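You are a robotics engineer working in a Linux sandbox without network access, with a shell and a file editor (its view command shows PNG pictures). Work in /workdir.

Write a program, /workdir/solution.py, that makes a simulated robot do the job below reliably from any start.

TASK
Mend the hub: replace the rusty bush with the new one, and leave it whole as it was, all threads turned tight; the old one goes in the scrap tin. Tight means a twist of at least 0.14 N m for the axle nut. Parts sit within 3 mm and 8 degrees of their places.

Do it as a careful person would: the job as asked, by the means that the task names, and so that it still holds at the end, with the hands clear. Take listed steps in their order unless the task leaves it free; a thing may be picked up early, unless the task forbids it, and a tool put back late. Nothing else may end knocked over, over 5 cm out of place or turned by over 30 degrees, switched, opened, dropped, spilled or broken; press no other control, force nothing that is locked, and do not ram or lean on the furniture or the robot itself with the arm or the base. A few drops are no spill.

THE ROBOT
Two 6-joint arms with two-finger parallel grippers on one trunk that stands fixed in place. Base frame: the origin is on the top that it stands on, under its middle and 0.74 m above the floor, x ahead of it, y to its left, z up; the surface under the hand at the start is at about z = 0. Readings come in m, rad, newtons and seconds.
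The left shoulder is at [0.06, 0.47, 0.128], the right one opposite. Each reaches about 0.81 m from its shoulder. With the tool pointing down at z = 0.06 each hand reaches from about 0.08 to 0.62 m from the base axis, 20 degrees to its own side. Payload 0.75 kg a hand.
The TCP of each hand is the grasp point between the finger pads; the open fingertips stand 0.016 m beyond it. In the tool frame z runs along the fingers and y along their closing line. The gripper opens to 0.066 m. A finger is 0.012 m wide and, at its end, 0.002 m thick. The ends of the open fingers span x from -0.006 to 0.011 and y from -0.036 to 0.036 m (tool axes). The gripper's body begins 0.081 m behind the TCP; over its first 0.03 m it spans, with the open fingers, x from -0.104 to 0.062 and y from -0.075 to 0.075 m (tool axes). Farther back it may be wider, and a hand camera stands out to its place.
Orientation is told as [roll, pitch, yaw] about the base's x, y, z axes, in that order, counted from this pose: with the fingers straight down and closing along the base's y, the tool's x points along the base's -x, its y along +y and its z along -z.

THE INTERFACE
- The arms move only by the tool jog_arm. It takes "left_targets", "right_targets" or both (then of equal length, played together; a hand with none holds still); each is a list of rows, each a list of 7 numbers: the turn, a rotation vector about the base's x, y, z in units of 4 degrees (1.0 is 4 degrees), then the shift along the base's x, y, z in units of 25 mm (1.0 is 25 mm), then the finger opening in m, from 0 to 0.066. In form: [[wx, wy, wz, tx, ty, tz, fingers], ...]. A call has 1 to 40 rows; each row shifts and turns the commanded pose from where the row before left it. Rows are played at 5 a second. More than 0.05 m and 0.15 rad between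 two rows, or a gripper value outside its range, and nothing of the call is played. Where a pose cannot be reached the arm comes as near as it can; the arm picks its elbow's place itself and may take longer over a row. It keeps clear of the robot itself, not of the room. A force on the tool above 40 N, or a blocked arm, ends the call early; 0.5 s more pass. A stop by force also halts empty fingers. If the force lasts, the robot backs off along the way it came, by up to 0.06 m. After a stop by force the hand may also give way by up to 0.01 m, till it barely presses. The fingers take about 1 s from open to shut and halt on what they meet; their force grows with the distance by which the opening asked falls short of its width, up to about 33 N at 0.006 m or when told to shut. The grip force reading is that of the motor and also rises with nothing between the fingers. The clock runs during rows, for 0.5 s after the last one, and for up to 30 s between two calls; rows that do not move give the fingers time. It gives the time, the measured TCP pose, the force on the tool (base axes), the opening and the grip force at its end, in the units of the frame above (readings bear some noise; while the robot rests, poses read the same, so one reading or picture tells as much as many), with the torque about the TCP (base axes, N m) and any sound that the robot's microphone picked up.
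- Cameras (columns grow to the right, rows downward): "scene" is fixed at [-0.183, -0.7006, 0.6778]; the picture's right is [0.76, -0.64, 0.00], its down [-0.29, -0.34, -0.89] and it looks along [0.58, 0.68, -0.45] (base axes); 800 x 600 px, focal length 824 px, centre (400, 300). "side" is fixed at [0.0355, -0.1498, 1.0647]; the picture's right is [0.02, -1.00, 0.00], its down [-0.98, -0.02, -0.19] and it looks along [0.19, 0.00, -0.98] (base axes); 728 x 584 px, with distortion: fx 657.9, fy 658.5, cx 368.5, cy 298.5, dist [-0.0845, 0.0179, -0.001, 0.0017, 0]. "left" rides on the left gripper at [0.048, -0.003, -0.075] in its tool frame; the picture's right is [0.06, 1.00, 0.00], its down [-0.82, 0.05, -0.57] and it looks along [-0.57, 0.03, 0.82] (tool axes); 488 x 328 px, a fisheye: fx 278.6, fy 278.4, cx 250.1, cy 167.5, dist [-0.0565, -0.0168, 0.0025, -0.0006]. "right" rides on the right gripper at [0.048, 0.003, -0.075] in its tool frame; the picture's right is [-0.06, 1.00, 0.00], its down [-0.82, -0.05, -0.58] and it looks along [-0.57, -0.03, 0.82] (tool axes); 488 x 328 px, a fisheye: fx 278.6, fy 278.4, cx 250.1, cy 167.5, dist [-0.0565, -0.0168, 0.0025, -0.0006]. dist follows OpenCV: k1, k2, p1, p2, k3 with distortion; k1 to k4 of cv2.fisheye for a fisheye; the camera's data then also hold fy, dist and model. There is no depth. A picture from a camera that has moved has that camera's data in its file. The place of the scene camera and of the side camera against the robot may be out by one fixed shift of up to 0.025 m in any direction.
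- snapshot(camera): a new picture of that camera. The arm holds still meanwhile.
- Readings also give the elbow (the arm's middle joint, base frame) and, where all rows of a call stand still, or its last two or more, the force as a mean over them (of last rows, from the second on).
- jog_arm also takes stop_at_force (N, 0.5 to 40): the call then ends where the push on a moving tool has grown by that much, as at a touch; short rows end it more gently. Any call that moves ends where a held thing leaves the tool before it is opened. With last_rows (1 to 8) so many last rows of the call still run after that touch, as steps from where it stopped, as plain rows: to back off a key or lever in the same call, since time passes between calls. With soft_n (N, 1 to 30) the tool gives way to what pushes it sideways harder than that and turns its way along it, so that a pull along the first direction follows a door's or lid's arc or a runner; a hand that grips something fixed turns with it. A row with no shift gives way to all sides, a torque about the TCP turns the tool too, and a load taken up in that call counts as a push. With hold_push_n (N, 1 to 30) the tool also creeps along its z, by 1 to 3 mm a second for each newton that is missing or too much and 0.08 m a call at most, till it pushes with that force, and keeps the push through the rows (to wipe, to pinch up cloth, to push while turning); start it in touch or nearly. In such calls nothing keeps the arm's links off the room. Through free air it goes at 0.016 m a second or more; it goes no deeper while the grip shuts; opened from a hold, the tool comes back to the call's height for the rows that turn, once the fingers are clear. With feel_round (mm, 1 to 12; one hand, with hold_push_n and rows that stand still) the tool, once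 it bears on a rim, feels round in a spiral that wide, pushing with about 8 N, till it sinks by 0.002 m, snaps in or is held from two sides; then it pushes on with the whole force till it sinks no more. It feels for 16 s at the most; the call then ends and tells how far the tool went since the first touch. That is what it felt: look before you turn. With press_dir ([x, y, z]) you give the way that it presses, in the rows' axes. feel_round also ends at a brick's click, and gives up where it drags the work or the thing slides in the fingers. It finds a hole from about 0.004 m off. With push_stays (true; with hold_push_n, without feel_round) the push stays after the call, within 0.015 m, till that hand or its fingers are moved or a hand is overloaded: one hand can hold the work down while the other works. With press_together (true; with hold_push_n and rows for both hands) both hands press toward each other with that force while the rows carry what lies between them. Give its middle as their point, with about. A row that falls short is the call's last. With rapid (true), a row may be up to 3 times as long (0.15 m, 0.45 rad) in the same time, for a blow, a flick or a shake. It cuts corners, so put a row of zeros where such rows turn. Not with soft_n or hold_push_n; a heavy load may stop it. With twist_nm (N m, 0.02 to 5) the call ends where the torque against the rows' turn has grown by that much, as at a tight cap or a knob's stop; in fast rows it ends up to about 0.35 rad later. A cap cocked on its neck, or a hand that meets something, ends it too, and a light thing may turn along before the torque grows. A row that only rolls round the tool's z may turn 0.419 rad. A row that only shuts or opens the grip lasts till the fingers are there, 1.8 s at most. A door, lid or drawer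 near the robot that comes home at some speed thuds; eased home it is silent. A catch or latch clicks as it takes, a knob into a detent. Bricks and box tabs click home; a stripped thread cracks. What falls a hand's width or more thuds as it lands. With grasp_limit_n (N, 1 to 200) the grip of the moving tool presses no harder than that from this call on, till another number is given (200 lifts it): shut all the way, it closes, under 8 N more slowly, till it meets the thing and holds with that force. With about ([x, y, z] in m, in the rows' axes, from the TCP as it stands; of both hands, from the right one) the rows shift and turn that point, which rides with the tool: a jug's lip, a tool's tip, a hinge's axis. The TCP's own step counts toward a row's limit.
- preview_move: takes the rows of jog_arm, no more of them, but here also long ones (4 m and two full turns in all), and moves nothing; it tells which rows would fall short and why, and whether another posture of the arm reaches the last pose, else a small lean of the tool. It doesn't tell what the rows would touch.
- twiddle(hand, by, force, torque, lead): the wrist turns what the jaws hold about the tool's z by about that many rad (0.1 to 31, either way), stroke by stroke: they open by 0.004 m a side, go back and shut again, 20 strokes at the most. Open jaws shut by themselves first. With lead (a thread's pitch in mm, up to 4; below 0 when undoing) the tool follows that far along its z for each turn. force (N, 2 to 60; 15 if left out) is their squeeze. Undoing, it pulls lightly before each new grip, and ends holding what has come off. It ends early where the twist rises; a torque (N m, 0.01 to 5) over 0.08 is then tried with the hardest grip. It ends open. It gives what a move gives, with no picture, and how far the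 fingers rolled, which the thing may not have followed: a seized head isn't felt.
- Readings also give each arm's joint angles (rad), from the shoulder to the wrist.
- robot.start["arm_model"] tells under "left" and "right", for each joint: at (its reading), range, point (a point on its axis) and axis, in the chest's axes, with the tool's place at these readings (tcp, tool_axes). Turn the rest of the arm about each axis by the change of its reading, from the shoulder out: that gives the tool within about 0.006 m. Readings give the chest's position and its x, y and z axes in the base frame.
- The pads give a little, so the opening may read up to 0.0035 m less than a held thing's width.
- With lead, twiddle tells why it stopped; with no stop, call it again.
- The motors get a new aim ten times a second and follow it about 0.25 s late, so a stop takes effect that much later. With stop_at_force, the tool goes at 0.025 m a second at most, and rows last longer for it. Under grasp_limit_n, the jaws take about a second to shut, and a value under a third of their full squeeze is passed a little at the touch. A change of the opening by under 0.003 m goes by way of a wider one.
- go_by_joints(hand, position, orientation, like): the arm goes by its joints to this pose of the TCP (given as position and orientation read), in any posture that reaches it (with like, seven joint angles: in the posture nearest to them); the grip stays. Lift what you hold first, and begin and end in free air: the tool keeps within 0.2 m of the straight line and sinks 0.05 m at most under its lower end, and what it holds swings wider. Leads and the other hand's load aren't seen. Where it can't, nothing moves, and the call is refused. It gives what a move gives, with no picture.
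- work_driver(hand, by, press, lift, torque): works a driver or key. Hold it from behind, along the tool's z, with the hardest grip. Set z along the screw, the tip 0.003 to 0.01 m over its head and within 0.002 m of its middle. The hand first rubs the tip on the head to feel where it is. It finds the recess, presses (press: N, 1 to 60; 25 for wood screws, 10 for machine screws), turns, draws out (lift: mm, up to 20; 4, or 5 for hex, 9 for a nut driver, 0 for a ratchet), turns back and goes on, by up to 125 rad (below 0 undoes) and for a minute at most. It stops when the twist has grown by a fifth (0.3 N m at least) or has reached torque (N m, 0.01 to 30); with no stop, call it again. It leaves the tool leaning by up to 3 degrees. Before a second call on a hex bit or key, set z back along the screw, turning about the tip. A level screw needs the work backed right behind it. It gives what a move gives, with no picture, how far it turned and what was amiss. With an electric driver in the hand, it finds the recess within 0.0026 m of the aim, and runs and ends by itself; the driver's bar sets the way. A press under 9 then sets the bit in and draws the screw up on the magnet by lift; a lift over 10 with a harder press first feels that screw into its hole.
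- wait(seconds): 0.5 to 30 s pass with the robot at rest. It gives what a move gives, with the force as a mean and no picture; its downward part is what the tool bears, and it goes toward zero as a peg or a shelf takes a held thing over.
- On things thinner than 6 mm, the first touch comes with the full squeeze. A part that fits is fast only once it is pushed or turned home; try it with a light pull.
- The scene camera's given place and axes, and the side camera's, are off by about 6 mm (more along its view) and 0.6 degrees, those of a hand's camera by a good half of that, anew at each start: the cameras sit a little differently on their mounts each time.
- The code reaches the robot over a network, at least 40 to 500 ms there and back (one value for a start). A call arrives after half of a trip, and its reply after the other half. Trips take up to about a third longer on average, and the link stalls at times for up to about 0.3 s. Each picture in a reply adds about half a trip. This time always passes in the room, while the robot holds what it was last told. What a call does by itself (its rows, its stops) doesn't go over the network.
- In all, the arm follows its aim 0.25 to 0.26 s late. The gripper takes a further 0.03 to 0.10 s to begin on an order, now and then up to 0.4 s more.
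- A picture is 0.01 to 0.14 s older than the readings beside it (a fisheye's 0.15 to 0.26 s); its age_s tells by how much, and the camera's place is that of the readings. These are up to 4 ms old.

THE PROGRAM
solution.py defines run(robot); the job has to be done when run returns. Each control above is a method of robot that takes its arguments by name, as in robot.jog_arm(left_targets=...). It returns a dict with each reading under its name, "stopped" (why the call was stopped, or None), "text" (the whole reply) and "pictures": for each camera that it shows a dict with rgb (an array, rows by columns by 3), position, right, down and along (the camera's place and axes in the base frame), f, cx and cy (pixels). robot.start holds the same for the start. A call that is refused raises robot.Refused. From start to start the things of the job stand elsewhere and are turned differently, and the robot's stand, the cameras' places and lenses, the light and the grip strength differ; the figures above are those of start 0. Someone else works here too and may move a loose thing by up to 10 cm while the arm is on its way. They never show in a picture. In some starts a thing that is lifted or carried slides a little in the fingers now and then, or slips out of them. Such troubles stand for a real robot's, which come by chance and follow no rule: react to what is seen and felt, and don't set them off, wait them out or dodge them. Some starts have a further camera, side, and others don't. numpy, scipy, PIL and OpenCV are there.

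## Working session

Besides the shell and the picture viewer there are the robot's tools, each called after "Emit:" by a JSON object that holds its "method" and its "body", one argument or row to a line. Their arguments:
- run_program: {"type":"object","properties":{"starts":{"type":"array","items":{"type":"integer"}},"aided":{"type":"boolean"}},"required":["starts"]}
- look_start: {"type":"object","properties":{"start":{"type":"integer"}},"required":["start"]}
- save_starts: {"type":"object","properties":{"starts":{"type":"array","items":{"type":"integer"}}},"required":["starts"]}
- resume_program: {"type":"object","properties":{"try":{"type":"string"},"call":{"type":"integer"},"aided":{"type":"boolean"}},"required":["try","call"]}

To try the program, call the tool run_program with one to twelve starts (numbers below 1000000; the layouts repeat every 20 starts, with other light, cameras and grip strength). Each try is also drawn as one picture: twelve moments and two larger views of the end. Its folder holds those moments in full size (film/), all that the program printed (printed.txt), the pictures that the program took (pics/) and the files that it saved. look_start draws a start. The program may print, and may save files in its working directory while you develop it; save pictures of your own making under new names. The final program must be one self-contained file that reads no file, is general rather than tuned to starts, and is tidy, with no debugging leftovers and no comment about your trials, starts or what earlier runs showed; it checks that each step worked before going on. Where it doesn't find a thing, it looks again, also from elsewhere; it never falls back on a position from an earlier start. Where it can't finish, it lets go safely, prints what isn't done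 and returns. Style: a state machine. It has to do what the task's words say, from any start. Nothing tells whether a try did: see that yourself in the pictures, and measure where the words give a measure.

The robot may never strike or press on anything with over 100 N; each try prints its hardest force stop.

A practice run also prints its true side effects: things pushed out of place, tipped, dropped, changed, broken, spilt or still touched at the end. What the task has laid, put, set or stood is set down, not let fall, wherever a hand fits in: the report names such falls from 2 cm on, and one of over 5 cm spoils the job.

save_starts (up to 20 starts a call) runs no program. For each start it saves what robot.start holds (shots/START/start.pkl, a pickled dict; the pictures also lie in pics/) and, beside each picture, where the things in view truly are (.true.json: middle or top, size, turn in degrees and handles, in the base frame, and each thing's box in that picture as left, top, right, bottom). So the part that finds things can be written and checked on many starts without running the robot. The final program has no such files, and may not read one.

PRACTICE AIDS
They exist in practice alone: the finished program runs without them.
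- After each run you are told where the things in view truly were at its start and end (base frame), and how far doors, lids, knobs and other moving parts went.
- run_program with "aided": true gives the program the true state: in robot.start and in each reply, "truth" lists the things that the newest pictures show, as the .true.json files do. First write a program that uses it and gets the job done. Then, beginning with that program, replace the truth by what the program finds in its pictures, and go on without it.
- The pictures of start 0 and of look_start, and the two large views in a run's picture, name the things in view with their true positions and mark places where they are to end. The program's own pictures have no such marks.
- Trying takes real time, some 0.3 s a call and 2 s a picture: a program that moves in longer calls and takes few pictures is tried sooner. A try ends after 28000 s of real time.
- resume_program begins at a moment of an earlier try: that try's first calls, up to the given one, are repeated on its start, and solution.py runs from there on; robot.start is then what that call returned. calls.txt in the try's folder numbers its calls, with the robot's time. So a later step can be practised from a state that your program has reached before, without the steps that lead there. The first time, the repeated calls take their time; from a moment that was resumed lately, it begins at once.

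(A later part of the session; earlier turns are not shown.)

```bash
cd /workdir; cat src/g_job.py src/dev.py
```

```text
class Job(Hands):
    """The state machine. Each state does one step, checks it and names the next state.

    After a setback the hands are freed and the same state begins anew, from what is then found on the bench.
    """

    def __init__(self, robot):
        super().__init__(robot)
        self.wrench, self.setbacks = None, 0

    def survey(self):
        for arm in self.arms:
            arm.go_home()
        self.find_hub()
        for arm in (self.right, self.left):
            self.visit_hub(arm)
        self.wrench = self.nearest_arms(self.hub.p)[0]
        return 'find_loose_things'

    def find_hub(self):
        for y in (0, 0.15, -0.15):
            point = np.array([0.34, y, PLATE])
            fits, _ = self.sprocket.scan(self.look_at(self.right, point, 0.25), PLATE - self.sprocket.height, point, 0.16)
            if best(fits).share > SURE - 0.1:
                fit = self.sprocket.locate(self.look_at(self.right, best(fits).p, 0.19), best(fits), 0.02)
                note('hub', best(fits).share, fit.share, fit.p)
                if fit.share > SURE:
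                    self.hub = Fit(at_height(fit.p, PLATE), about_z(fit.yaw))
                    self.right.correct(fit, self.hub)
                    for part in (self.nut, self.spacer, self.sprocket):
                        part.pose, part.seated = self.seat(part), True
                    return
        raise Setback('the hub is nowhere to be seen')

    def find_loose_things(self):
        self.find_tin(self.left)
        self.find(self.bush)
        return 'take_off_nut'

    def sight_nut(self, view):
        """Note how high the nut sits on the axle and how it is turned, if the picture shows that well."""
        fit = self.nut.on_axle(view, self.hub.p)
        note('nut', round(fit.share, 2), np.round((fit.p - at_height(self.hub.p, 0.15)) * 1000, 1), round(fit.yaw / DEG))
        if fit.share > 0.45:
            self.nut.pose = Fit(at_height(self.hub.p, fit.p[2]), about_z(fit.yaw))

    def nut_height(self):
        return self.nut.pose.p[2] - self.nut.height - NUT_SEAT

    def wrench_pose(self, arm, roll):
        """A grip on the nut's flats with the last joint at most that far rolled, anticlockwise from above."""
        bearing = arm.kin.bearing(self.hub.p)
        yaw = bearing + roll - np.sign(roll) * self.nut.period / 2
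        yaw += wrap(self.nut.pose.yaw - yaw, self.nut.period)
        return arm.within_reach(Fit(self.nut.pose.p + UP * (TIP - self.nut.depth), tool_axes(yaw)), self.nut.stretch)

    def reach_for_nut(self, arm):
        self.sight_nut(self.visit_hub(arm))
        arm.fingers(0.036)
        self.travel(arm, arm.within_reach(self.wrench_pose(arm, 0.5).shifted(UP * 0.016)))
        self.sight_nut(self.sight_hub(arm, arm.look()))
        arm.move(self.wrench_pose(arm, 0.5), speed=0.006)

    def grip_nut(self, arm, roll):
        """With the fingers round the nut: open, roll back and shut on its flats."""
        arm.fingers(0.036)
        arm.roll(roll - np.sign(roll) * 0.2 - arm.rolled)
        self.sight_nut(self.sight_hub(arm, arm.look()))
        arm.settle(self.wrench_pose(arm, roll), 0.7 * MM, 4)
        note('grip', change(arm.tool, self.wrench_pose(arm, roll)))
        self.shut_on(arm, self.nut)

    def turn_nut(self, arm, angle, step=0.4, **options):
        """Turn the gripped nut anticlockwise from above; tells whether it went all the way."""
        before = arm.rolled
        done = arm.roll(angle, step, **options)
        turned = arm.rolled - before
        height = np.clip(self.nut.pose.p[2] + PITCH * turned / (2 * np.pi), NUT_SEAT + self.nut.height, self.nut.top + 0.001)
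        self.nut.pose = Fit(at_height(self.hub.p, height), self.nut.pose.spun(turned).R)
        return done

    def unscrew_nut(self, arm):
        self.reach_for_nut(arm)
        for stroke in range(16):
            self.grip_nut(arm, -ROLL)
            self.turn_nut(arm, ROLL - arm.rolled)
            if self.nut.pose.p[2] > self.nut.top + 0.0002 or stroke > 8:
                self.grip_nut(arm, 0.5)
                if self.lift(arm, self.nut):
                    return
        raise Setback('the nut does not come off')

    def take_off(self, arm, part):
        """Get the part off the hub and onto the bench."""
        if not part.seated:
            self.find(part)
        if part.pose.p[2] > HUB_TOP:
            self.choose_spot(arm, part)
            if part is self.nut and part.seated:
                self.unscrew_nut(arm)
            else:
                self.take(part, [arm])
            self.park(arm)

    def take_off_nut(self):
        self.take_off(self.wrench, self.nut)
        return 'take_off_spacer'

    def take_off_spacer(self):
        self.take_off(self.wrench, self.spacer)
        return 'take_off_sprocket'

    def take_off_sprocket(self):
        self.take_off(self.right, self.sprocket)
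        return 'find_rusty_bush'

    def find_rusty_bush(self):
        view = self.visit_hub(self.left)
        shares = [rust(view, self.bush_seat(k)) for k in range(4)]
        note('rust', np.round(shares, 2))
        if max(shares) < sorted(shares)[-2] + 0.1:
            raise Setback('no bush shows as rusty')
        self.socket = int(np.argmax(shares))
        self.rusty.pose, self.rusty.seated = self.seat(self.rusty), True
        return 'scrap_rusty_bush'

    def in_tin(self, part):
        x, y, _ = np.abs(self.tin.inverse().place(at_height(part.middle(part.pose), TIN_TOP)))
        return x < 0.05 and y < 0.037

    def scrap_rusty_bush(self):
        arm, rusty = self.left, self.rusty
        if not rusty.seated:
            self.find(rusty)
        self.find_tin(arm)
        if not self.in_tin(rusty):
            rusty.spot = at_height(self.tin.p, BOARD)
            self.take(rusty, [arm])
            for _ in range(4):
                self.find_tin(arm)
                rusty.spot = at_height(self.tin.p, BOARD)
                view = self.hover(arm, rusty.spot, 0.055)
                share = tin_scores(view, redness(view), grid(self.tin.p, 0.008, 0.004), self.tin.yaw, 0.3).max()
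                note('tin under', round(share, 2))
                if share > SURE:
                    break
            self.set_down(arm, rusty.spot)
            self.find_tin(arm)
            if not self.in_tin(rusty):
                raise Setback('the rusty bush is not in the tin')
        return 'fit_new_bush'

    def fit(self, part):
        """Get the part from the bench onto its seat."""
        if not part.seated:
            self.find(part)
        if part.seated:
            return
        arms = [self.right] if part is self.sprocket else self.nearest_arms(self.seat(part).p)
        arm = self.take(part, arms, for_hub=True)
        self.insert(arm)
        view = self.look_at_hub(arm)
        if part is not self.sprocket:
            self.sight_hub(arm, view, close=False)
        if not self.shows_seated(part, view):
            part.seated = False
            raise Setback(f'the {part.name} does not show on its seat')

    def fit_new_bush(self):
        self.fit(self.bush)
        return 'fit_sprocket'

    def fit_sprocket(self):
        self.fit(self.sprocket)
        return 'fit_spacer'

    def fit_spacer(self):
        self.fit(self.spacer)
        return 'fit_nut'

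    def fit_nut(self):
        self.fit(self.nut)
        return 'run_nut_down'

    def run_nut_down(self):
        arm = self.wrench
        self.reach_for_nut(arm)
        for _ in range(14):
            self.grip_nut(arm, ROLL)
            if not self.turn_nut(arm, -ROLL - arm.rolled, 0.3, twist_nm=0.12):
                if self.nut_height() < 0.003:
                    return 'tighten_nut'
                self.grip_nut(arm, -ROLL)
                self.turn_nut(arm, ROLL - arm.rolled)
        raise Setback('the nut does not run down')

    def tighten_nut(self):
        """Turn in small steps till the twist is well over what is asked, or the flats begin to prise the fingers open."""
        arm = self.wrench
        if apart(arm.tool.p, self.hub.p) > 0.01 or arm.tool.p[2] > self.nut.top + 0.012:
            self.reach_for_nut(arm)
        self.grip_nut(arm, 1.5)
        gap, twists = arm.gap, []
        while len(twists) < 40 and arm.gap < gap + 0.0014 and sum(twists[-3:]) < 3 * 0.24:
            self.turn_nut(arm, -0.04)
            twists.append(arm.twist)
        note('twists', np.round(twists, 2))
        arm.fingers(0.036)
        arm.rise(0.025)
        self.sight_nut(self.visit_hub(arm))
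        if np.mean(twists[-4:]) < 0.18 or self.nut_height() > 0.003:
            raise Setback('the nut is not tight')
        return 'withdraw'

    def withdraw(self):
        for arm in self.arms:
            self.send_home(arm)
        return 'done'

    def free_hands(self):
        """Put down what a hand still holds, note where a part was lost, and lift the open fingers clear."""
        for arm in self.arms:
            part = arm.part
            if part and arm.holds(part):
                arm.rise(0.01)
                if self.setbacks > 1:
                    self.choose_spot(arm, part)
                self.set_down(arm, part.spot)
            elif part:
                part.pose = part.standing(at_height(arm.tool.p, BOARD / 2), (arm.tool @ arm.hold).yaw)
                part.seated, arm.part = False, None
            if arm.opening < 0.03:
                arm.fingers(arm.gap + 0.016)
            if arm.tool.p[2] < 0.2:
                arm.rise(0.025)

    def work(self, state='survey'):
        troubled = False
        while state != 'done' and self.setbacks <= 6:
            try:
                if troubled:
                    self.free_hands()
                troubled = False
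                checkpoint(self, state)
                state, self.setbacks = getattr(self, state)(), 0
            except Setback as setback:
                say(f'{state}: {setback}')
                self.setbacks, troubled = self.setbacks + 1, True
        if state != 'done':
            self.give_up(state)

    def give_up(self, state):
        print(f'The hub is not mended: the step "{state.replace("_", " ")}" and those after it are not done.')
        for step in (self.free_hands, self.withdraw):
            try:
                step()
            except Setback as setback:
                print(setback)


def run(robot):
    Job(robot).work()


import pickle, os
np.set_printoptions(precision=4, suppress=True, linewidth=200)
RESUME = None
_look = Arm.look
_n = [0]
def _dev_look(self):
    v = _look(self)
    d = {k: x for k, x in v.__dict__.items() if k in ('focal', 'middle', 'dist', 'p', 'R')}
    d['clear'] = np.packbits(v.clear)
    pr = lambda f: f and (f.p, f.R)
    pickle.dump(dict(view=d, arm=self.name, tool=pr(self.tool), hold=pr(self.hold) if self.part else None, part=getattr(self.part, 'name', None), q=self.q, state={k: x for k, x in self.rig.state.items() if k not in ('pictures', 'text', 'arm_model')}, shift=self.shift, offsets=self.offsets, mount=pr(self.mount),
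                     hub=pr(_job[0].hub), socket=_job[0].socket, poses={p.name: pr(p.pose) for p in _job[0].parts}), open(f'snap{_n[0]:03d}.pkl', 'wb'))
    cv2.imwrite(f'snap{_n[0]:03d}.png', v.rgb[..., ::-1]); v.number = _n[0]; _n[0] += 1
    return v
Arm.look = _dev_look
_call = Rig.call
_c = [0]
_job = [None]
def angles(R): return np.round(np.degrees(Rotation.from_matrix(R @ FINGERS_DOWN).as_euler('xyz')), 1)
def change(a, b): return f'{np.round((a.p - b.p) * 1000, 1)} {np.round(turn_vector(a.R @ b.R.T) / DEG, 1)}'
def _dev_call(self, control, **a):
    r = _call(self, control, **a); _c[0] += 1
    h = a.get('hand') or a.get('camera') or ('left' if 'left_targets' in a else 'right')
    if h not in ('left', 'right'): h = 'left'
    s = self.state; arm = getattr(self, h)
    extra = {k: v for k, v in r.items() if not k.startswith(('left', 'right', 'chest', 'stops so')) and k not in ('stopped', 'text', 'time', 'pictures', 'truth', 'taken')}
    with open('trace.txt', 'a') as f:
        if control == 'snapshot': print(_c[0], f'snap{_n[0]}', h[0], file=f)
        else: print(_c[0], f"{s['time']:.0f}", h[0], np.round(arm.tool.p * 1000, 1), angles(arm.tool.R), 'F', np.round(s[h + '_contact_force']).astype(int), 'Tz', s[h + '_torque'][2], 'gap', round(s[h + '_finger_gap'] * 1000, 1),
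              {k: v for k, v in a.items() if 'targets' not in k and k not in ('hand', 'camera', 'position', 'orientation')} or '', (r.get('stopped') or '')[:90], extra or '', 'OUT OF REACH ' + r['text'][-300:] if 'out of reach' in r['text'] else '', file=f)
    return r
Rig.call = _dev_call
_follow = Arm.follow
def _dev_follow(self, path, free=True):
    d = dict(call=_c[0] + 1, arm=self.name, before=self.q, path=np.array(path), bias=self.bias.copy(), free=free, part=getattr(self.part, 'name', None), goal=self.pose(path[-1]).p)
    r = _follow(self, path, free)
    d.update(after=self.q, p=self.tool.p, F=self.value('contact_force'), T=self.value('torque'), done=r)
    with open('moves.pkl', 'ab') as f: pickle.dump(d, f)
    return r
Arm.follow = _dev_follow
def note(*a):
    with open('trace.txt', 'a') as f: print('   #', *a, file=f)
def say(*a):
    print(f'[{_c[0]}]', *a); note(*a)
_init = Job.__init__
def _dev_init(self, robot):
    _init(self, robot); _job[0] = self
Job.__init__ = _dev_init
def _pack(job):
    pr = lambda f: f and (f.p, f.R)
    plain = lambda o: {k: (('fit', pr(v)) if isinstance(v, Fit) else ('part', job.parts.index(v)) if isinstance(v, Part) else ('arm', v.name) if isinstance(v, Arm) else ('raw', v))
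                       for k, v in o.__dict__.items() if not isinstance(v, (Rig, Kinematics, Shape, tuple))}
    return dict(job=plain(job), parts=[{k: v for k, v in plain(p).items() if k in ('pose', 'seated', 'spot')} for p in job.parts], arms=[plain(a) for a in job.arms], start=job.rig._start, c=_c[0], n=_n[0])
def _unpack(job, d):
    def put(o, items):
        for k, (kind, v) in items.items():
            setattr(o, k, Fit(*v) if kind == 'fit' else job.parts[v] if kind == 'part' else getattr(job, v) if kind == 'arm' else v)
    put(job, d['job'])
    for o, items in zip(job.parts + job.arms, d['parts'] + d['arms']): put(o, items)
    _c[0], _n[0] = d['c'], d['n']
def checkpoint(job, state):
    _job[0] = job
    note('=====', state, 'at call', _c[0])
    d = _pack(job); d['state'] = state
    pickle.dump(d, open(f'ck{_c[0]:04d}_{state}.pkl', 'wb'))
def run(robot):
    if RESUME:
        import glob
        d = pickle.load(open(glob.glob(f'/workdir/runs/{RESUME[0]}*/ck{RESUME[1]:04d}_*.pkl')[0], 'rb'))
        class Proxy:
            start = d['start']
            def __getattr__(self, k): return getattr(robot, k)
        job = Job(Proxy()); job.rig._start = d['start']; _unpack(job, d)
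        job.rig.state.update(robot.start)
        for a in job.arms: a.update()
        _job[0] = job
        if 'experiment' in globals(): return experiment(job)
        return job.work(RESUME[2] if len(RESUME) > 2 else d['state'])
    job = Job(robot); job.rig._start = dict(robot.start); _job[0] = job
    job.rig._start['pictures'] = {k: v for k, v in robot.start['pictures'].items() if k in ('left', 'right')}
    note('mount', job.left.mount.share, job.right.mount.share)
    if 'experiment' in globals(): return experiment(job)
    job.work()
```

```bash
cd /workdir; cat src/e_bench.py src/c_parts.py
```

```text
class Bench:
    """What is known about the things on the bench, and which poses of a hand they allow."""

    def __init__(self):
        self.parts = Nut(), Spacer(), Sprocket(), RustyBush(), NewBush()
        self.nut, self.spacer, self.sprocket, self.rusty, self.bush = self.parts
        self.hub = self.tin = self.socket = None

    def bush_seat(self, k):
        return Fit(at_height(self.hub.place(seat_of(k)), BUSH_TOP), self.hub.R)

    def seat(self, part):
        if part.entry == BUSH_TOP:
            return self.bush_seat(self.socket)
        return Fit(at_height(self.hub.p, part.top), self.hub.R)

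    def obstacles(self, without):
        """Upright slabs with round ends, as (one end, other end, radius, top)."""
        columns = [(np.zeros(3), 0.07, 0.25)]
        if self.hub:
            columns += [(self.hub.p, radius, top) for radius, top in (
                (0.095, 0.022), (0.067, HUB_TOP), (0.016, BUSH_TOP), (0.006, AXLE_TOP))]
            columns += [(self.bush_seat(k).p, 0.013, BUSH_TOP) for k in range(4) if k != self.socket]
        for part in self.parts:
            if part.pose and part not in without:
                middle, summit = part.middle(part.pose), part.summit(part.pose)
                columns += [(middle, part.radius, summit - part.boss), (middle, part.width / 2, summit)]
        slabs = [(p, p, radius, top) for p, radius, top in columns]
        if self.tin:
            corners = self.tin.place(np.array([(1, 1, 0), (1, -1, 0), (-1, -1, 0), (-1, 1, 0)]) * [0.053, 0.041, 0])
            slabs += [(a, b, 0.004, 0.046) for a, b in zip(corners, np.roll(corners, 1, 0))]
        return slabs

    def overlap(self, points, margin, without=()):
        """How far the points would have to rise to be over the ground and over all that lies within margin."""
        depth = -points[:, 2].min()
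        for a, b, radius, top in self.obstacles(without):
            along, offset = (b - a)[:2], points[:, :2] - a[:2]
            share = np.clip(offset @ along / (along @ along + 1e-12), 0, 1)
            near = np.linalg.norm(offset - share[:, None] * along, axis=1) < radius + margin
            depth = max(depth, (top - points[near, 2]).max(initial=-1))
        return depth

    def allows(self, arm, part, tool, lift, stretch):
        """Whether the arm reaches a pose and the one so far over it, with the hand open round the part and clear."""
        over = tool.shifted(UP * lift)
        return (max(arm.stretch(tool), arm.stretch(over)) < stretch and tool.place(BODY)[:, 2].min() > 0.022
                and self.overlap(tool.place(hand_points(part.width + 0.02)), 0.005, [part]) < -0.001
                and arm.joints(tool) is not None and arm.joints(over) is not None)

    def spin(self, arm, part, pose, hold, spins, lift):
        """The pose, turned by one of the spins so that the arm can put the part there; None if none will do."""
        bearing = arm.kin.bearing(pose.p)
        for spin in sorted(spins, key=lambda spin: abs(wrap((pose @ hold.inverse()).yaw + spin - np.pi - bearing))):
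            if self.allows(arm, part, (pose.spun(spin) @ hold.inverse()).shifted(UP * 0.005), lift - 0.005, part.stretch):
                return pose.spun(spin)
        return None

    def lift_height(self, part):
        """How far the part has to go straight up from where it is."""
        if part.pose.p[2] > HUB_TOP and apart(part.pose.p, self.seat(part).p) < 0.01:
            return max(part.rise(part.pose), 0.015)
        return 0.03

    def hold(self, arm, part, for_hub):
        """The most upright way to take the part where it stands, that also serves at its seat if asked; or None."""
        ahead = arm.kin.bearing(part.pose.p) - part.pose.yaw
        ways = [(yaw, lean) for yaw in np.arange(0, 2 * np.pi - 0.01, part.period or 10 * DEG)
                for lean in np.arange(-20, part.lean + 1, 2) * DEG]
        seat = self.seat(part)
        for yaw, lean in sorted(ways, key=lambda way: abs(way[1]) + 0.1 * abs(wrap(way[0] - ahead))):
            hold = part.hold(yaw, lean)
            if self.allows(arm, part, part.pose @ hold.inverse(), self.lift_height(part), part.stretch - 0.003) and (
                    not for_hub or self.spin(arm, part, seat, hold, part.spins(), part.rise(seat) + 0.004)):
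                return hold
        return None

    def lying_hold(self, arm, part):
        """The most leaning way to take the lying part, whose top is then the end that faces the camera; or None."""
        for lean in np.arange(38, -20, -4) * DEG:
            hold = part.lying_hold(lean)
            for end in sorted(part.ends(part.pose), key=lambda end: end.R[:, 2] @ toward(arm.kin.bearing(end.p))):
                if self.allows(arm, part, end @ hold.inverse(), 0.04, part.stretch):
                    part.pose = end
                    return hold
        return None

    def putting(self, arm, spot):
        """The held part's pose on the spot: upright, or tipped so little that it rights itself, or else lying."""
        part = arm.part
        axis = unit(np.cross(UP, arm.hold.R[2]) + 1e-9)
        for tilt in np.array([0, 8, 16, 24, 30] + [90] * part.pose.lies) * DEG:
            pose = Fit(spot, turn(axis * tilt))
            pose = pose.shifted(at_height(spot - part.middle(pose), spot[2] - pose.place(part.hull())[:, 2].min()))
            pose = self.spin(arm, part, pose, arm.hold, np.arange(0, 360, 10) * DEG, 0.03)
            if pose:
                return pose
        raise Setback(f'the {arm.name} arm cannot put the {part.name} down there')

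    def viewpoint(self, arm, point, distance, yaw=None, slant=0.0):
        """A pose of the tool that shows the point from about that distance, leaning by about slant; or None."""
        aside = (10 if arm.part else 22) * DEG
        sight = np.array([-np.sin(aside), 0, np.cos(aside)])
        for farther in np.arange(0, 0.15, 0.02):
            for lean in sorted(np.arange(-35, 50, 5) * DEG, key=lambda lean: abs(lean - slant)):
                R = tool_axes(arm.kin.bearing(point) if yaw is None else yaw, lean)
                pose = Fit(point - R @ (arm.mount.p + sight * (distance + farther)), R)
                if (arm.stretch(pose) < 0.95 and apart(pose.p, arm.kin.shoulder) > 0.2 and arm.joints(pose) is not None
                        and self.overlap(pose.place(arm.points()), 0.015, [arm.part]) < -0.012):
                    return pose
        return None

    def route(self, arm, goal):
        """Poses that lead to the goal over everything between, and no higher."""
        points = arm.points()
        way = [arm.tool] + [arm.pose(q) for q in arm.line(arm.q, goal, 0.02)]
        needed = []
        for pose in way:
            for _ in range(2):
                placed = pose.place(points)
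                rise = max(0, self.overlap(placed, 0.02, [arm.part]) + 0.015, 0.06 - placed[:, 2].min())
                pose = arm.within_reach(pose.shifted(UP * rise))
            needed.append(pose.p[2])
        needed = np.max([needed[:1] + needed[:-1], needed, needed[1:] + needed[-1:]], axis=0)
        heights = np.minimum(np.maximum.accumulate(needed), np.maximum.accumulate(needed[::-1])[::-1])
        return [arm.within_reach(Fit(at_height(pose.p, z), pose.R)) for pose, z in zip(way, heights)] + [goal]

    def free_spot(self, arms, part, view, centre):
        """The place near centre that these arms reach, where the picture shows bare ground and nothing known is near."""
        places, doubt = bare_places(view, centre, part.radius * 0.6 + 0.014)
        usable = (places[:, 0] > 0.15) & (places[:, 0] < 0.44 - part.radius)
        for arm in arms:
            usable &= np.abs(np.linalg.norm((places - arm.kin.shoulder)[:, :2], axis=1) - 0.395) < 0.155
        cost = doubt + 1.5 * np.linalg.norm((places - centre)[:, :2], axis=1)
        for k in np.argsort(cost):
            if usable[k] and self.overlap(places[k:k + 1], part.radius + 0.055, [part]) <= 0:
                return places[k]
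        return None


class Part:
    """A loose part, with its frame in the middle of its top face.

    pose is where it was last known to be, and seated tells that this is its place on the hub.
    """

    boss = 0.0
    period = None
    entry = AXLE_TOP
    stretch = 0.955
    lean = 26

    def __init__(self, name, face, top, width, height, depth):
        self.name, self.top, self.width, self.height, self.depth = name, top, width, height, depth
        self.radius = width / 2
        self.face, self.barrel = Shape(face), barrel_shape(width / 2, height)
        self.end = Shape(face + [(circle(width / 2, -height, 36), 'foot', 'foot', 0)])
        self.pinch = np.array([0.003, 0, TIP - 0.004])
        self.pose, self.seated, self.spot = None, False, None

    def hull(self):
        return np.vstack([circle(self.radius, z, 16)[0] for z in (0, -self.height)])

    def middle(self, fit):
        return fit.p - fit.R[:, 2] * self.height / 2

    def summit(self, fit):
        return max(fit.place(self.hull())[:, 2].max(), fit.p[2] + self.boss)

    def rise(self, fit):
        """How far it has to go up from this pose on its seat to be clear."""
        return self.entry + HOVER - fit.p[2] + self.height

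    def standing(self, spot, yaw=0.0):
        return Fit(spot + UP * self.height, about_z(yaw))

    def lying(self, spot, yaw):
        """On its side, with the top face toward yaw."""
        R = about_z(yaw) @ turn([0, np.pi / 2, 0]) @ about_z(np.pi / 2)
        return Fit(spot + UP * self.width / 2 + R[:, 2] * self.height / 2, R)

    def ends(self, fit):
        """The two ways to tell how it lies: with either end as its top."""
        return [self.lying(self.middle(fit) - UP * self.width / 2, heading(fit.R[:, 2] * side)) for side in (1, -1)]

    def resting(self, fit):
        """The nearest pose in which it stands or lies level."""
        return self.ends(fit)[0] if fit.lies else self.standing(self.middle(fit) - UP * self.height / 2, fit.yaw)

    def hold(self, yaw, lean):
        """Its pose in a tool that takes it from above, turned against it by yaw."""
        R = tool_axes(yaw, lean)
        below = 0.004 * np.cos(lean) + 0.005 * abs(np.sin(lean))
        return Fit(UP * (self.boss - self.depth + below) - R @ self.pinch, R).inverse()

    def lying_hold(self, lean):
        """Its pose in a tool that takes it as it lies, with the camera facing its top."""
        pose, R = self.lying(np.zeros(3), np.pi), tool_axes(0, lean)
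        return Fit(np.array([-self.height / 6, 0, self.width / 2 - 0.002]) - R @ self.pinch, R).inverse() @ pose

    def spins(self):
        """The turns about its axis that make no difference on the hub."""
        return np.arange(-180, 180, 10) * DEG

    def locate(self, view, guess, radius, depth=0.007, tilt=0.015):
        """The best fit of its face within radius of the guess, and up to depth nearer or farther."""
        sight = guess.p - view.p
        reach = int(radius / np.linalg.norm(sight) * view.focal[0]) + 1
        if guess.lies:
            shape, spins = self.end, np.arange(-3, 4) * 8 * DEG
        else:
            shape, spins = self.face, np.arange(-0.4, 0.5, 0.2) * self.period if self.period else [0.0]
        rough = [best(slide(view, shape, guess.shifted(unit(sight) * farther).spun(spin), reach) for spin in spins)
                 for farther in (-depth, 0, depth)]
        return best(fit_shape(view, shape, fit, FINE, 0.005, tilt, 0.15 if len(spins) > 1 else tilt) for fit in rough)

    def in_hand(self, view, tool, hold):
        """Its pose in the fingers, where it may have slid or tipped from the hold."""
        fit = self.locate(view, tool @ hold, 0.003, 0.003, 0.03)
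        if fit.share > 0.9:
            return fit
        tipped = [Fit(hold.p, turn([0, angle, 0]) @ hold.R) for angle in np.arange(-2, 3) * 10 * DEG]
        other = best(self.locate(view, tool @ guess, 0.008, 0.007, 0.08) for guess in tipped)
        return other if other.share > fit.share + 0.1 else fit

    def scan(self, view, level, centre, radius, count=4):
        """The likeliest standing and lying poses of the part on a level within radius of centre."""
        rows, columns = view.clear.shape
        tiles = np.stack(np.meshgrid(np.arange(20, columns, 40), np.arange(20, rows, 40)), -1).reshape(-1, 2)
        standing, lying = [], []
        for tile in tiles[view.ray(tiles)[:, 2] < -0.45]:
            spot = view.on_level(tile, level)
            if (apart(spot, centre) < radius + 0.1 * np.linalg.norm(spot - view.p)
                    and view.clear[tile[1] - 20:tile[1] + 20, tile[0] - 20:tile[0] + 20].any()):
                standing.append(slide(view, self.face, self.standing(spot), 20))
                lying += [slide(view, self.barrel, self.lying(spot, heading(view.p - spot) + yaw), 20, 2)
                          for yaw in np.arange(-90, 90, 15) * DEG]
        standing, lying = (distinct([fit for fit in fits if apart(fit.p, centre) < radius], count)
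                           for fits in (standing, lying))
        return [self.locate(view, fit, 0.002) for fit in standing], lying


class Nut(Part):
    period = np.pi / 3
    stretch = 0.978

    def __init__(self):
        face = [(hexagon(0.01047, 0, shares=np.linspace(0.2, 0.8, 6)), 'rim', 'rim', 0),
                (circle(0.006, 0, 24, side=-1), 'flat', 'bores', 0)]
        super().__init__('axle nut', face, NUT_FREE + 0.011, 0.019, 0.011, 0.008)
        self.radius, self.pinch[0] = 0.011, 0.0
        self.walls = Shape([(hexagon(0.01097, z, shares=np.linspace(0.15, 0.85, 8)), 'foot', name, 0)
                            for z, name in ((0.0012, 'rim'), (-0.0094, 'foot'))]
                           + [(circle(0.0063, 0.0009, 24), 'foot', 'bore', 0)])

    def on_axle(self, view, axle):
        """Its height and turn on the axle, from the edges that face the camera."""
        tries = [slide(view, self.walls, Fit(at_height(axle, z), about_z(yaw)), 0)
                 for z in np.arange(NUT_SEAT - 0.001, NUT_FREE + 0.004, 0.0005) + self.height
                 for yaw in np.arange(0, self.period, 5 * DEG)]
        return fit_shape(view, self.walls, best(tries), FINE[1:], 0.0003, 0.005, 0.1, 0.002)


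class Spacer(Part):
    def __init__(self):
        face = [(circle(0.01084, 0, 36), 'rim', 'rim', 0), (circle(0.0067, 0, 24, side=-1), 'flat', 'bores', 0)]
        super().__init__('spacer', face, NUT_SEAT, 0.022, 0.014, 0.010)


class NewBush(Part):
    entry = BUSH_TOP

    def __init__(self):
        face = [(circle(0.01145, 0, 36), 'flat', 'rim', 1), (circle(0.00675, 0, 36, side=-1), 'flat', 'bores', 1)]
        super().__init__('new bush', face, BUSH_TOP, 0.026, 0.024, 0.0085)


class RustyBush(Part):
    entry = BUSH_TOP

    def __init__(self):
        face = [(circle(0.0125, 0, 36), 'rim', 'rim', 0), (circle(0.00505, 0, 16, side=-1), 'flat', 'bores', 0)]
        super().__init__('rusty bush', face, BUSH_TOP, 0.026, 0.024, 0.0085)


class Sprocket(Part):
    """Its frame lies in the middle of its plate's top; it is taken by its boss."""

    boss = BOSS_TOP - PLATE
    lean = 34

    def __init__(self):
        super().__init__('sprocket', [(circle(0.069, 0, 36), 'rim', 'rim', 0)], PLATE, 0.042, 0.026, 0.011)
        self.radius = 0.069

    def hull(self):
        return np.vstack([circle(radius, z, count)[0] for radius, z, count in (
            (0.069, -0.007, 36), (0.05, -0.007, 24), (0.04, -0.026, 20), (0.02, -0.026, 12))] + [-UP * 0.026])

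    def spins(self):
        return [0.0]

    def resting(self, fit):
        return fit if fit.tilt > 2.5 * DEG else super().resting(fit)

    def locate(self, view, guess, radius, depth=None, tilt=None):
        return find_sprocket(view, guess, radius, 20 * DEG, 45 * DEG)

    def in_hand(self, view, tool, hold):
        return find_sprocket(view, tool @ hold, 0.008, 20 * DEG, 15 * DEG)

    def scan(self, view, level, centre, radius, count=3):
        places = grid(at_height(centre, level + self.height), radius, 0.005)
        score = toothed(view, places, np.eye(3)[None], 2.5)
        rough = distinct([Fit(places[k], np.eye(3), score[k]) for k in np.argsort(-score)[:400]], count, 0.04)
        return [self.locate(view, fit, 0.015) for fit in rough], []


def distinct(fits, count, spacing=0.015):
    """The best fits that lie apart from each other."""
    chosen = []
    for fit in sorted(fits, key=lambda fit: -fit.share):
        if len(chosen) < count and all(apart(fit.p, other.p) > spacing for other in chosen):
            chosen.append(fit)
    return chosen


def find_bare_hub(view, guess, shape, radius, play):
    """The best fit of the bare hub within radius of the guess; play tells how far off its angles may be."""
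    sight = guess.p - view.p
    reach = int(radius / np.linalg.norm(sight) * view.focal[0]) + 1
    rough = [best(slide(view, shape, Fit(guess.p + sight * height / sight[2], guess.R @ about_z(spin)), reach, 1 + reach // 20)
                  for spin in (-play, 0, play)) for height in np.arange(-3, 4) * 0.003]
    return best(fit_shape(view, shape, fit, ((4, None),) + FINE, tilt=play, spin=play, anchor=Fit(fit.p, guess.R))
                for fit in rough + [guess])


def rust(view, top):
    """How much redder than blue the face of a bush at this pose shows, as a share."""
    uv = view.project(top.place(circle(0.0095, 0, 24)[0]))
    colours = view.colours(uv[view.sees(uv)]) + 10
    return float(np.median(1 - colours[:, 2] / colours[:, 0])) if len(colours) > 5 else 0.0


def is_red(colours):
    red, green, blue = np.moveaxis(colours, -1, 0)
    return (red > 1.35 * green + 12) & (green - blue < 0.22 * (red - green))


def tin_outline(margin):
    corners = np.array([(1, 1, 0), (-1, 1, 0), (-1, -1, 0), (1, -1, 0)]) * (np.array([0.055, 0.0425, 0]) + margin)
    return polygon(corners, np.linspace(0.2, 0.8, 5))[0]


def redness(view):
    red = is_red(cv2.GaussianBlur(view.image, (0, 0), 1)) & view.clear
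    return cv2.GaussianBlur(red.astype(np.float32), (0, 0), 1.5)


def tin_scores(view, red, places, yaw, least):
    """How well the red tin suits each place; less than the share least of its rim in view counts against it."""
    a, b = (view.project(tin_outline(margin) @ about_z(yaw).T + places[:, None]) for margin in (-0.007, 0.007))
    seen = view.sees(a) & view.sees(b)
    gain = (view.colours(a, red) - view.colours(b, red)) * seen
    return gain.sum(1) / np.maximum(seen.sum(1), least * seen.shape[1])


def find_tin(view):
    """The pose of the red tin's rim, if the picture shows most of it."""
    red = redness(view)
    _, _, sizes, middles = cv2.connectedComponentsWithStats((red > 0.5).astype(np.uint8))
    fits = []
    for middle in middles[1:][(sizes[1:, 4] > 800) & (view.ray(middles[1:])[:, 2] < -0.6)]:
        places = grid(view.on_level(middle, TIN_TOP), 0.03, 0.004)
        for yaw in np.arange(0, 180, 7.5) * DEG:
            score = tin_scores(view, red, places, yaw, 0.7)
            fits.append(Fit(places[score > score.max() - 0.02].mean(0), about_z(yaw), score.max()))
    return best(fits) if fits and best(fits).share > 0.72 else None


def bare_places(view, centre, radius):
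    """Places round centre where the picture shows bare ground within radius, and how doubtful each of them is."""
    step = 0.003
    places = grid(at_height(centre, BOARD / 2), 0.18, step)
    size = int(round(np.sqrt(len(places))))
    uv = view.project(places).reshape(size, size, 2)
    colours = view.colours(uv, cv2.GaussianBlur(view.image, (0, 0), 1))
    shade = cv2.GaussianBlur(np.log(np.maximum(colours, 0) + 20), (0, 0), 0.7)
    busy = np.hypot(cv2.Sobel(shade, -1, 1, 0), cv2.Sobel(shade, -1, 0, 1)).max(2)
    busy[~view.sees(uv) | is_red(colours)] = 9
    busy[[0, -1]] = busy[:, [0, -1]] = 9
    near, wide = (cv2.dilate(busy, cv2.getStructuringElement(cv2.MORPH_ELLIPSE, (2 * int(r / step) + 1,) * 2)).ravel()
                  for r in (radius, radius + 0.02))
    return places[near < 0.8], (np.maximum(near, 0.3) + 0.2 * np.clip(wide, 0.5, 1.5))[near < 0.8]
```

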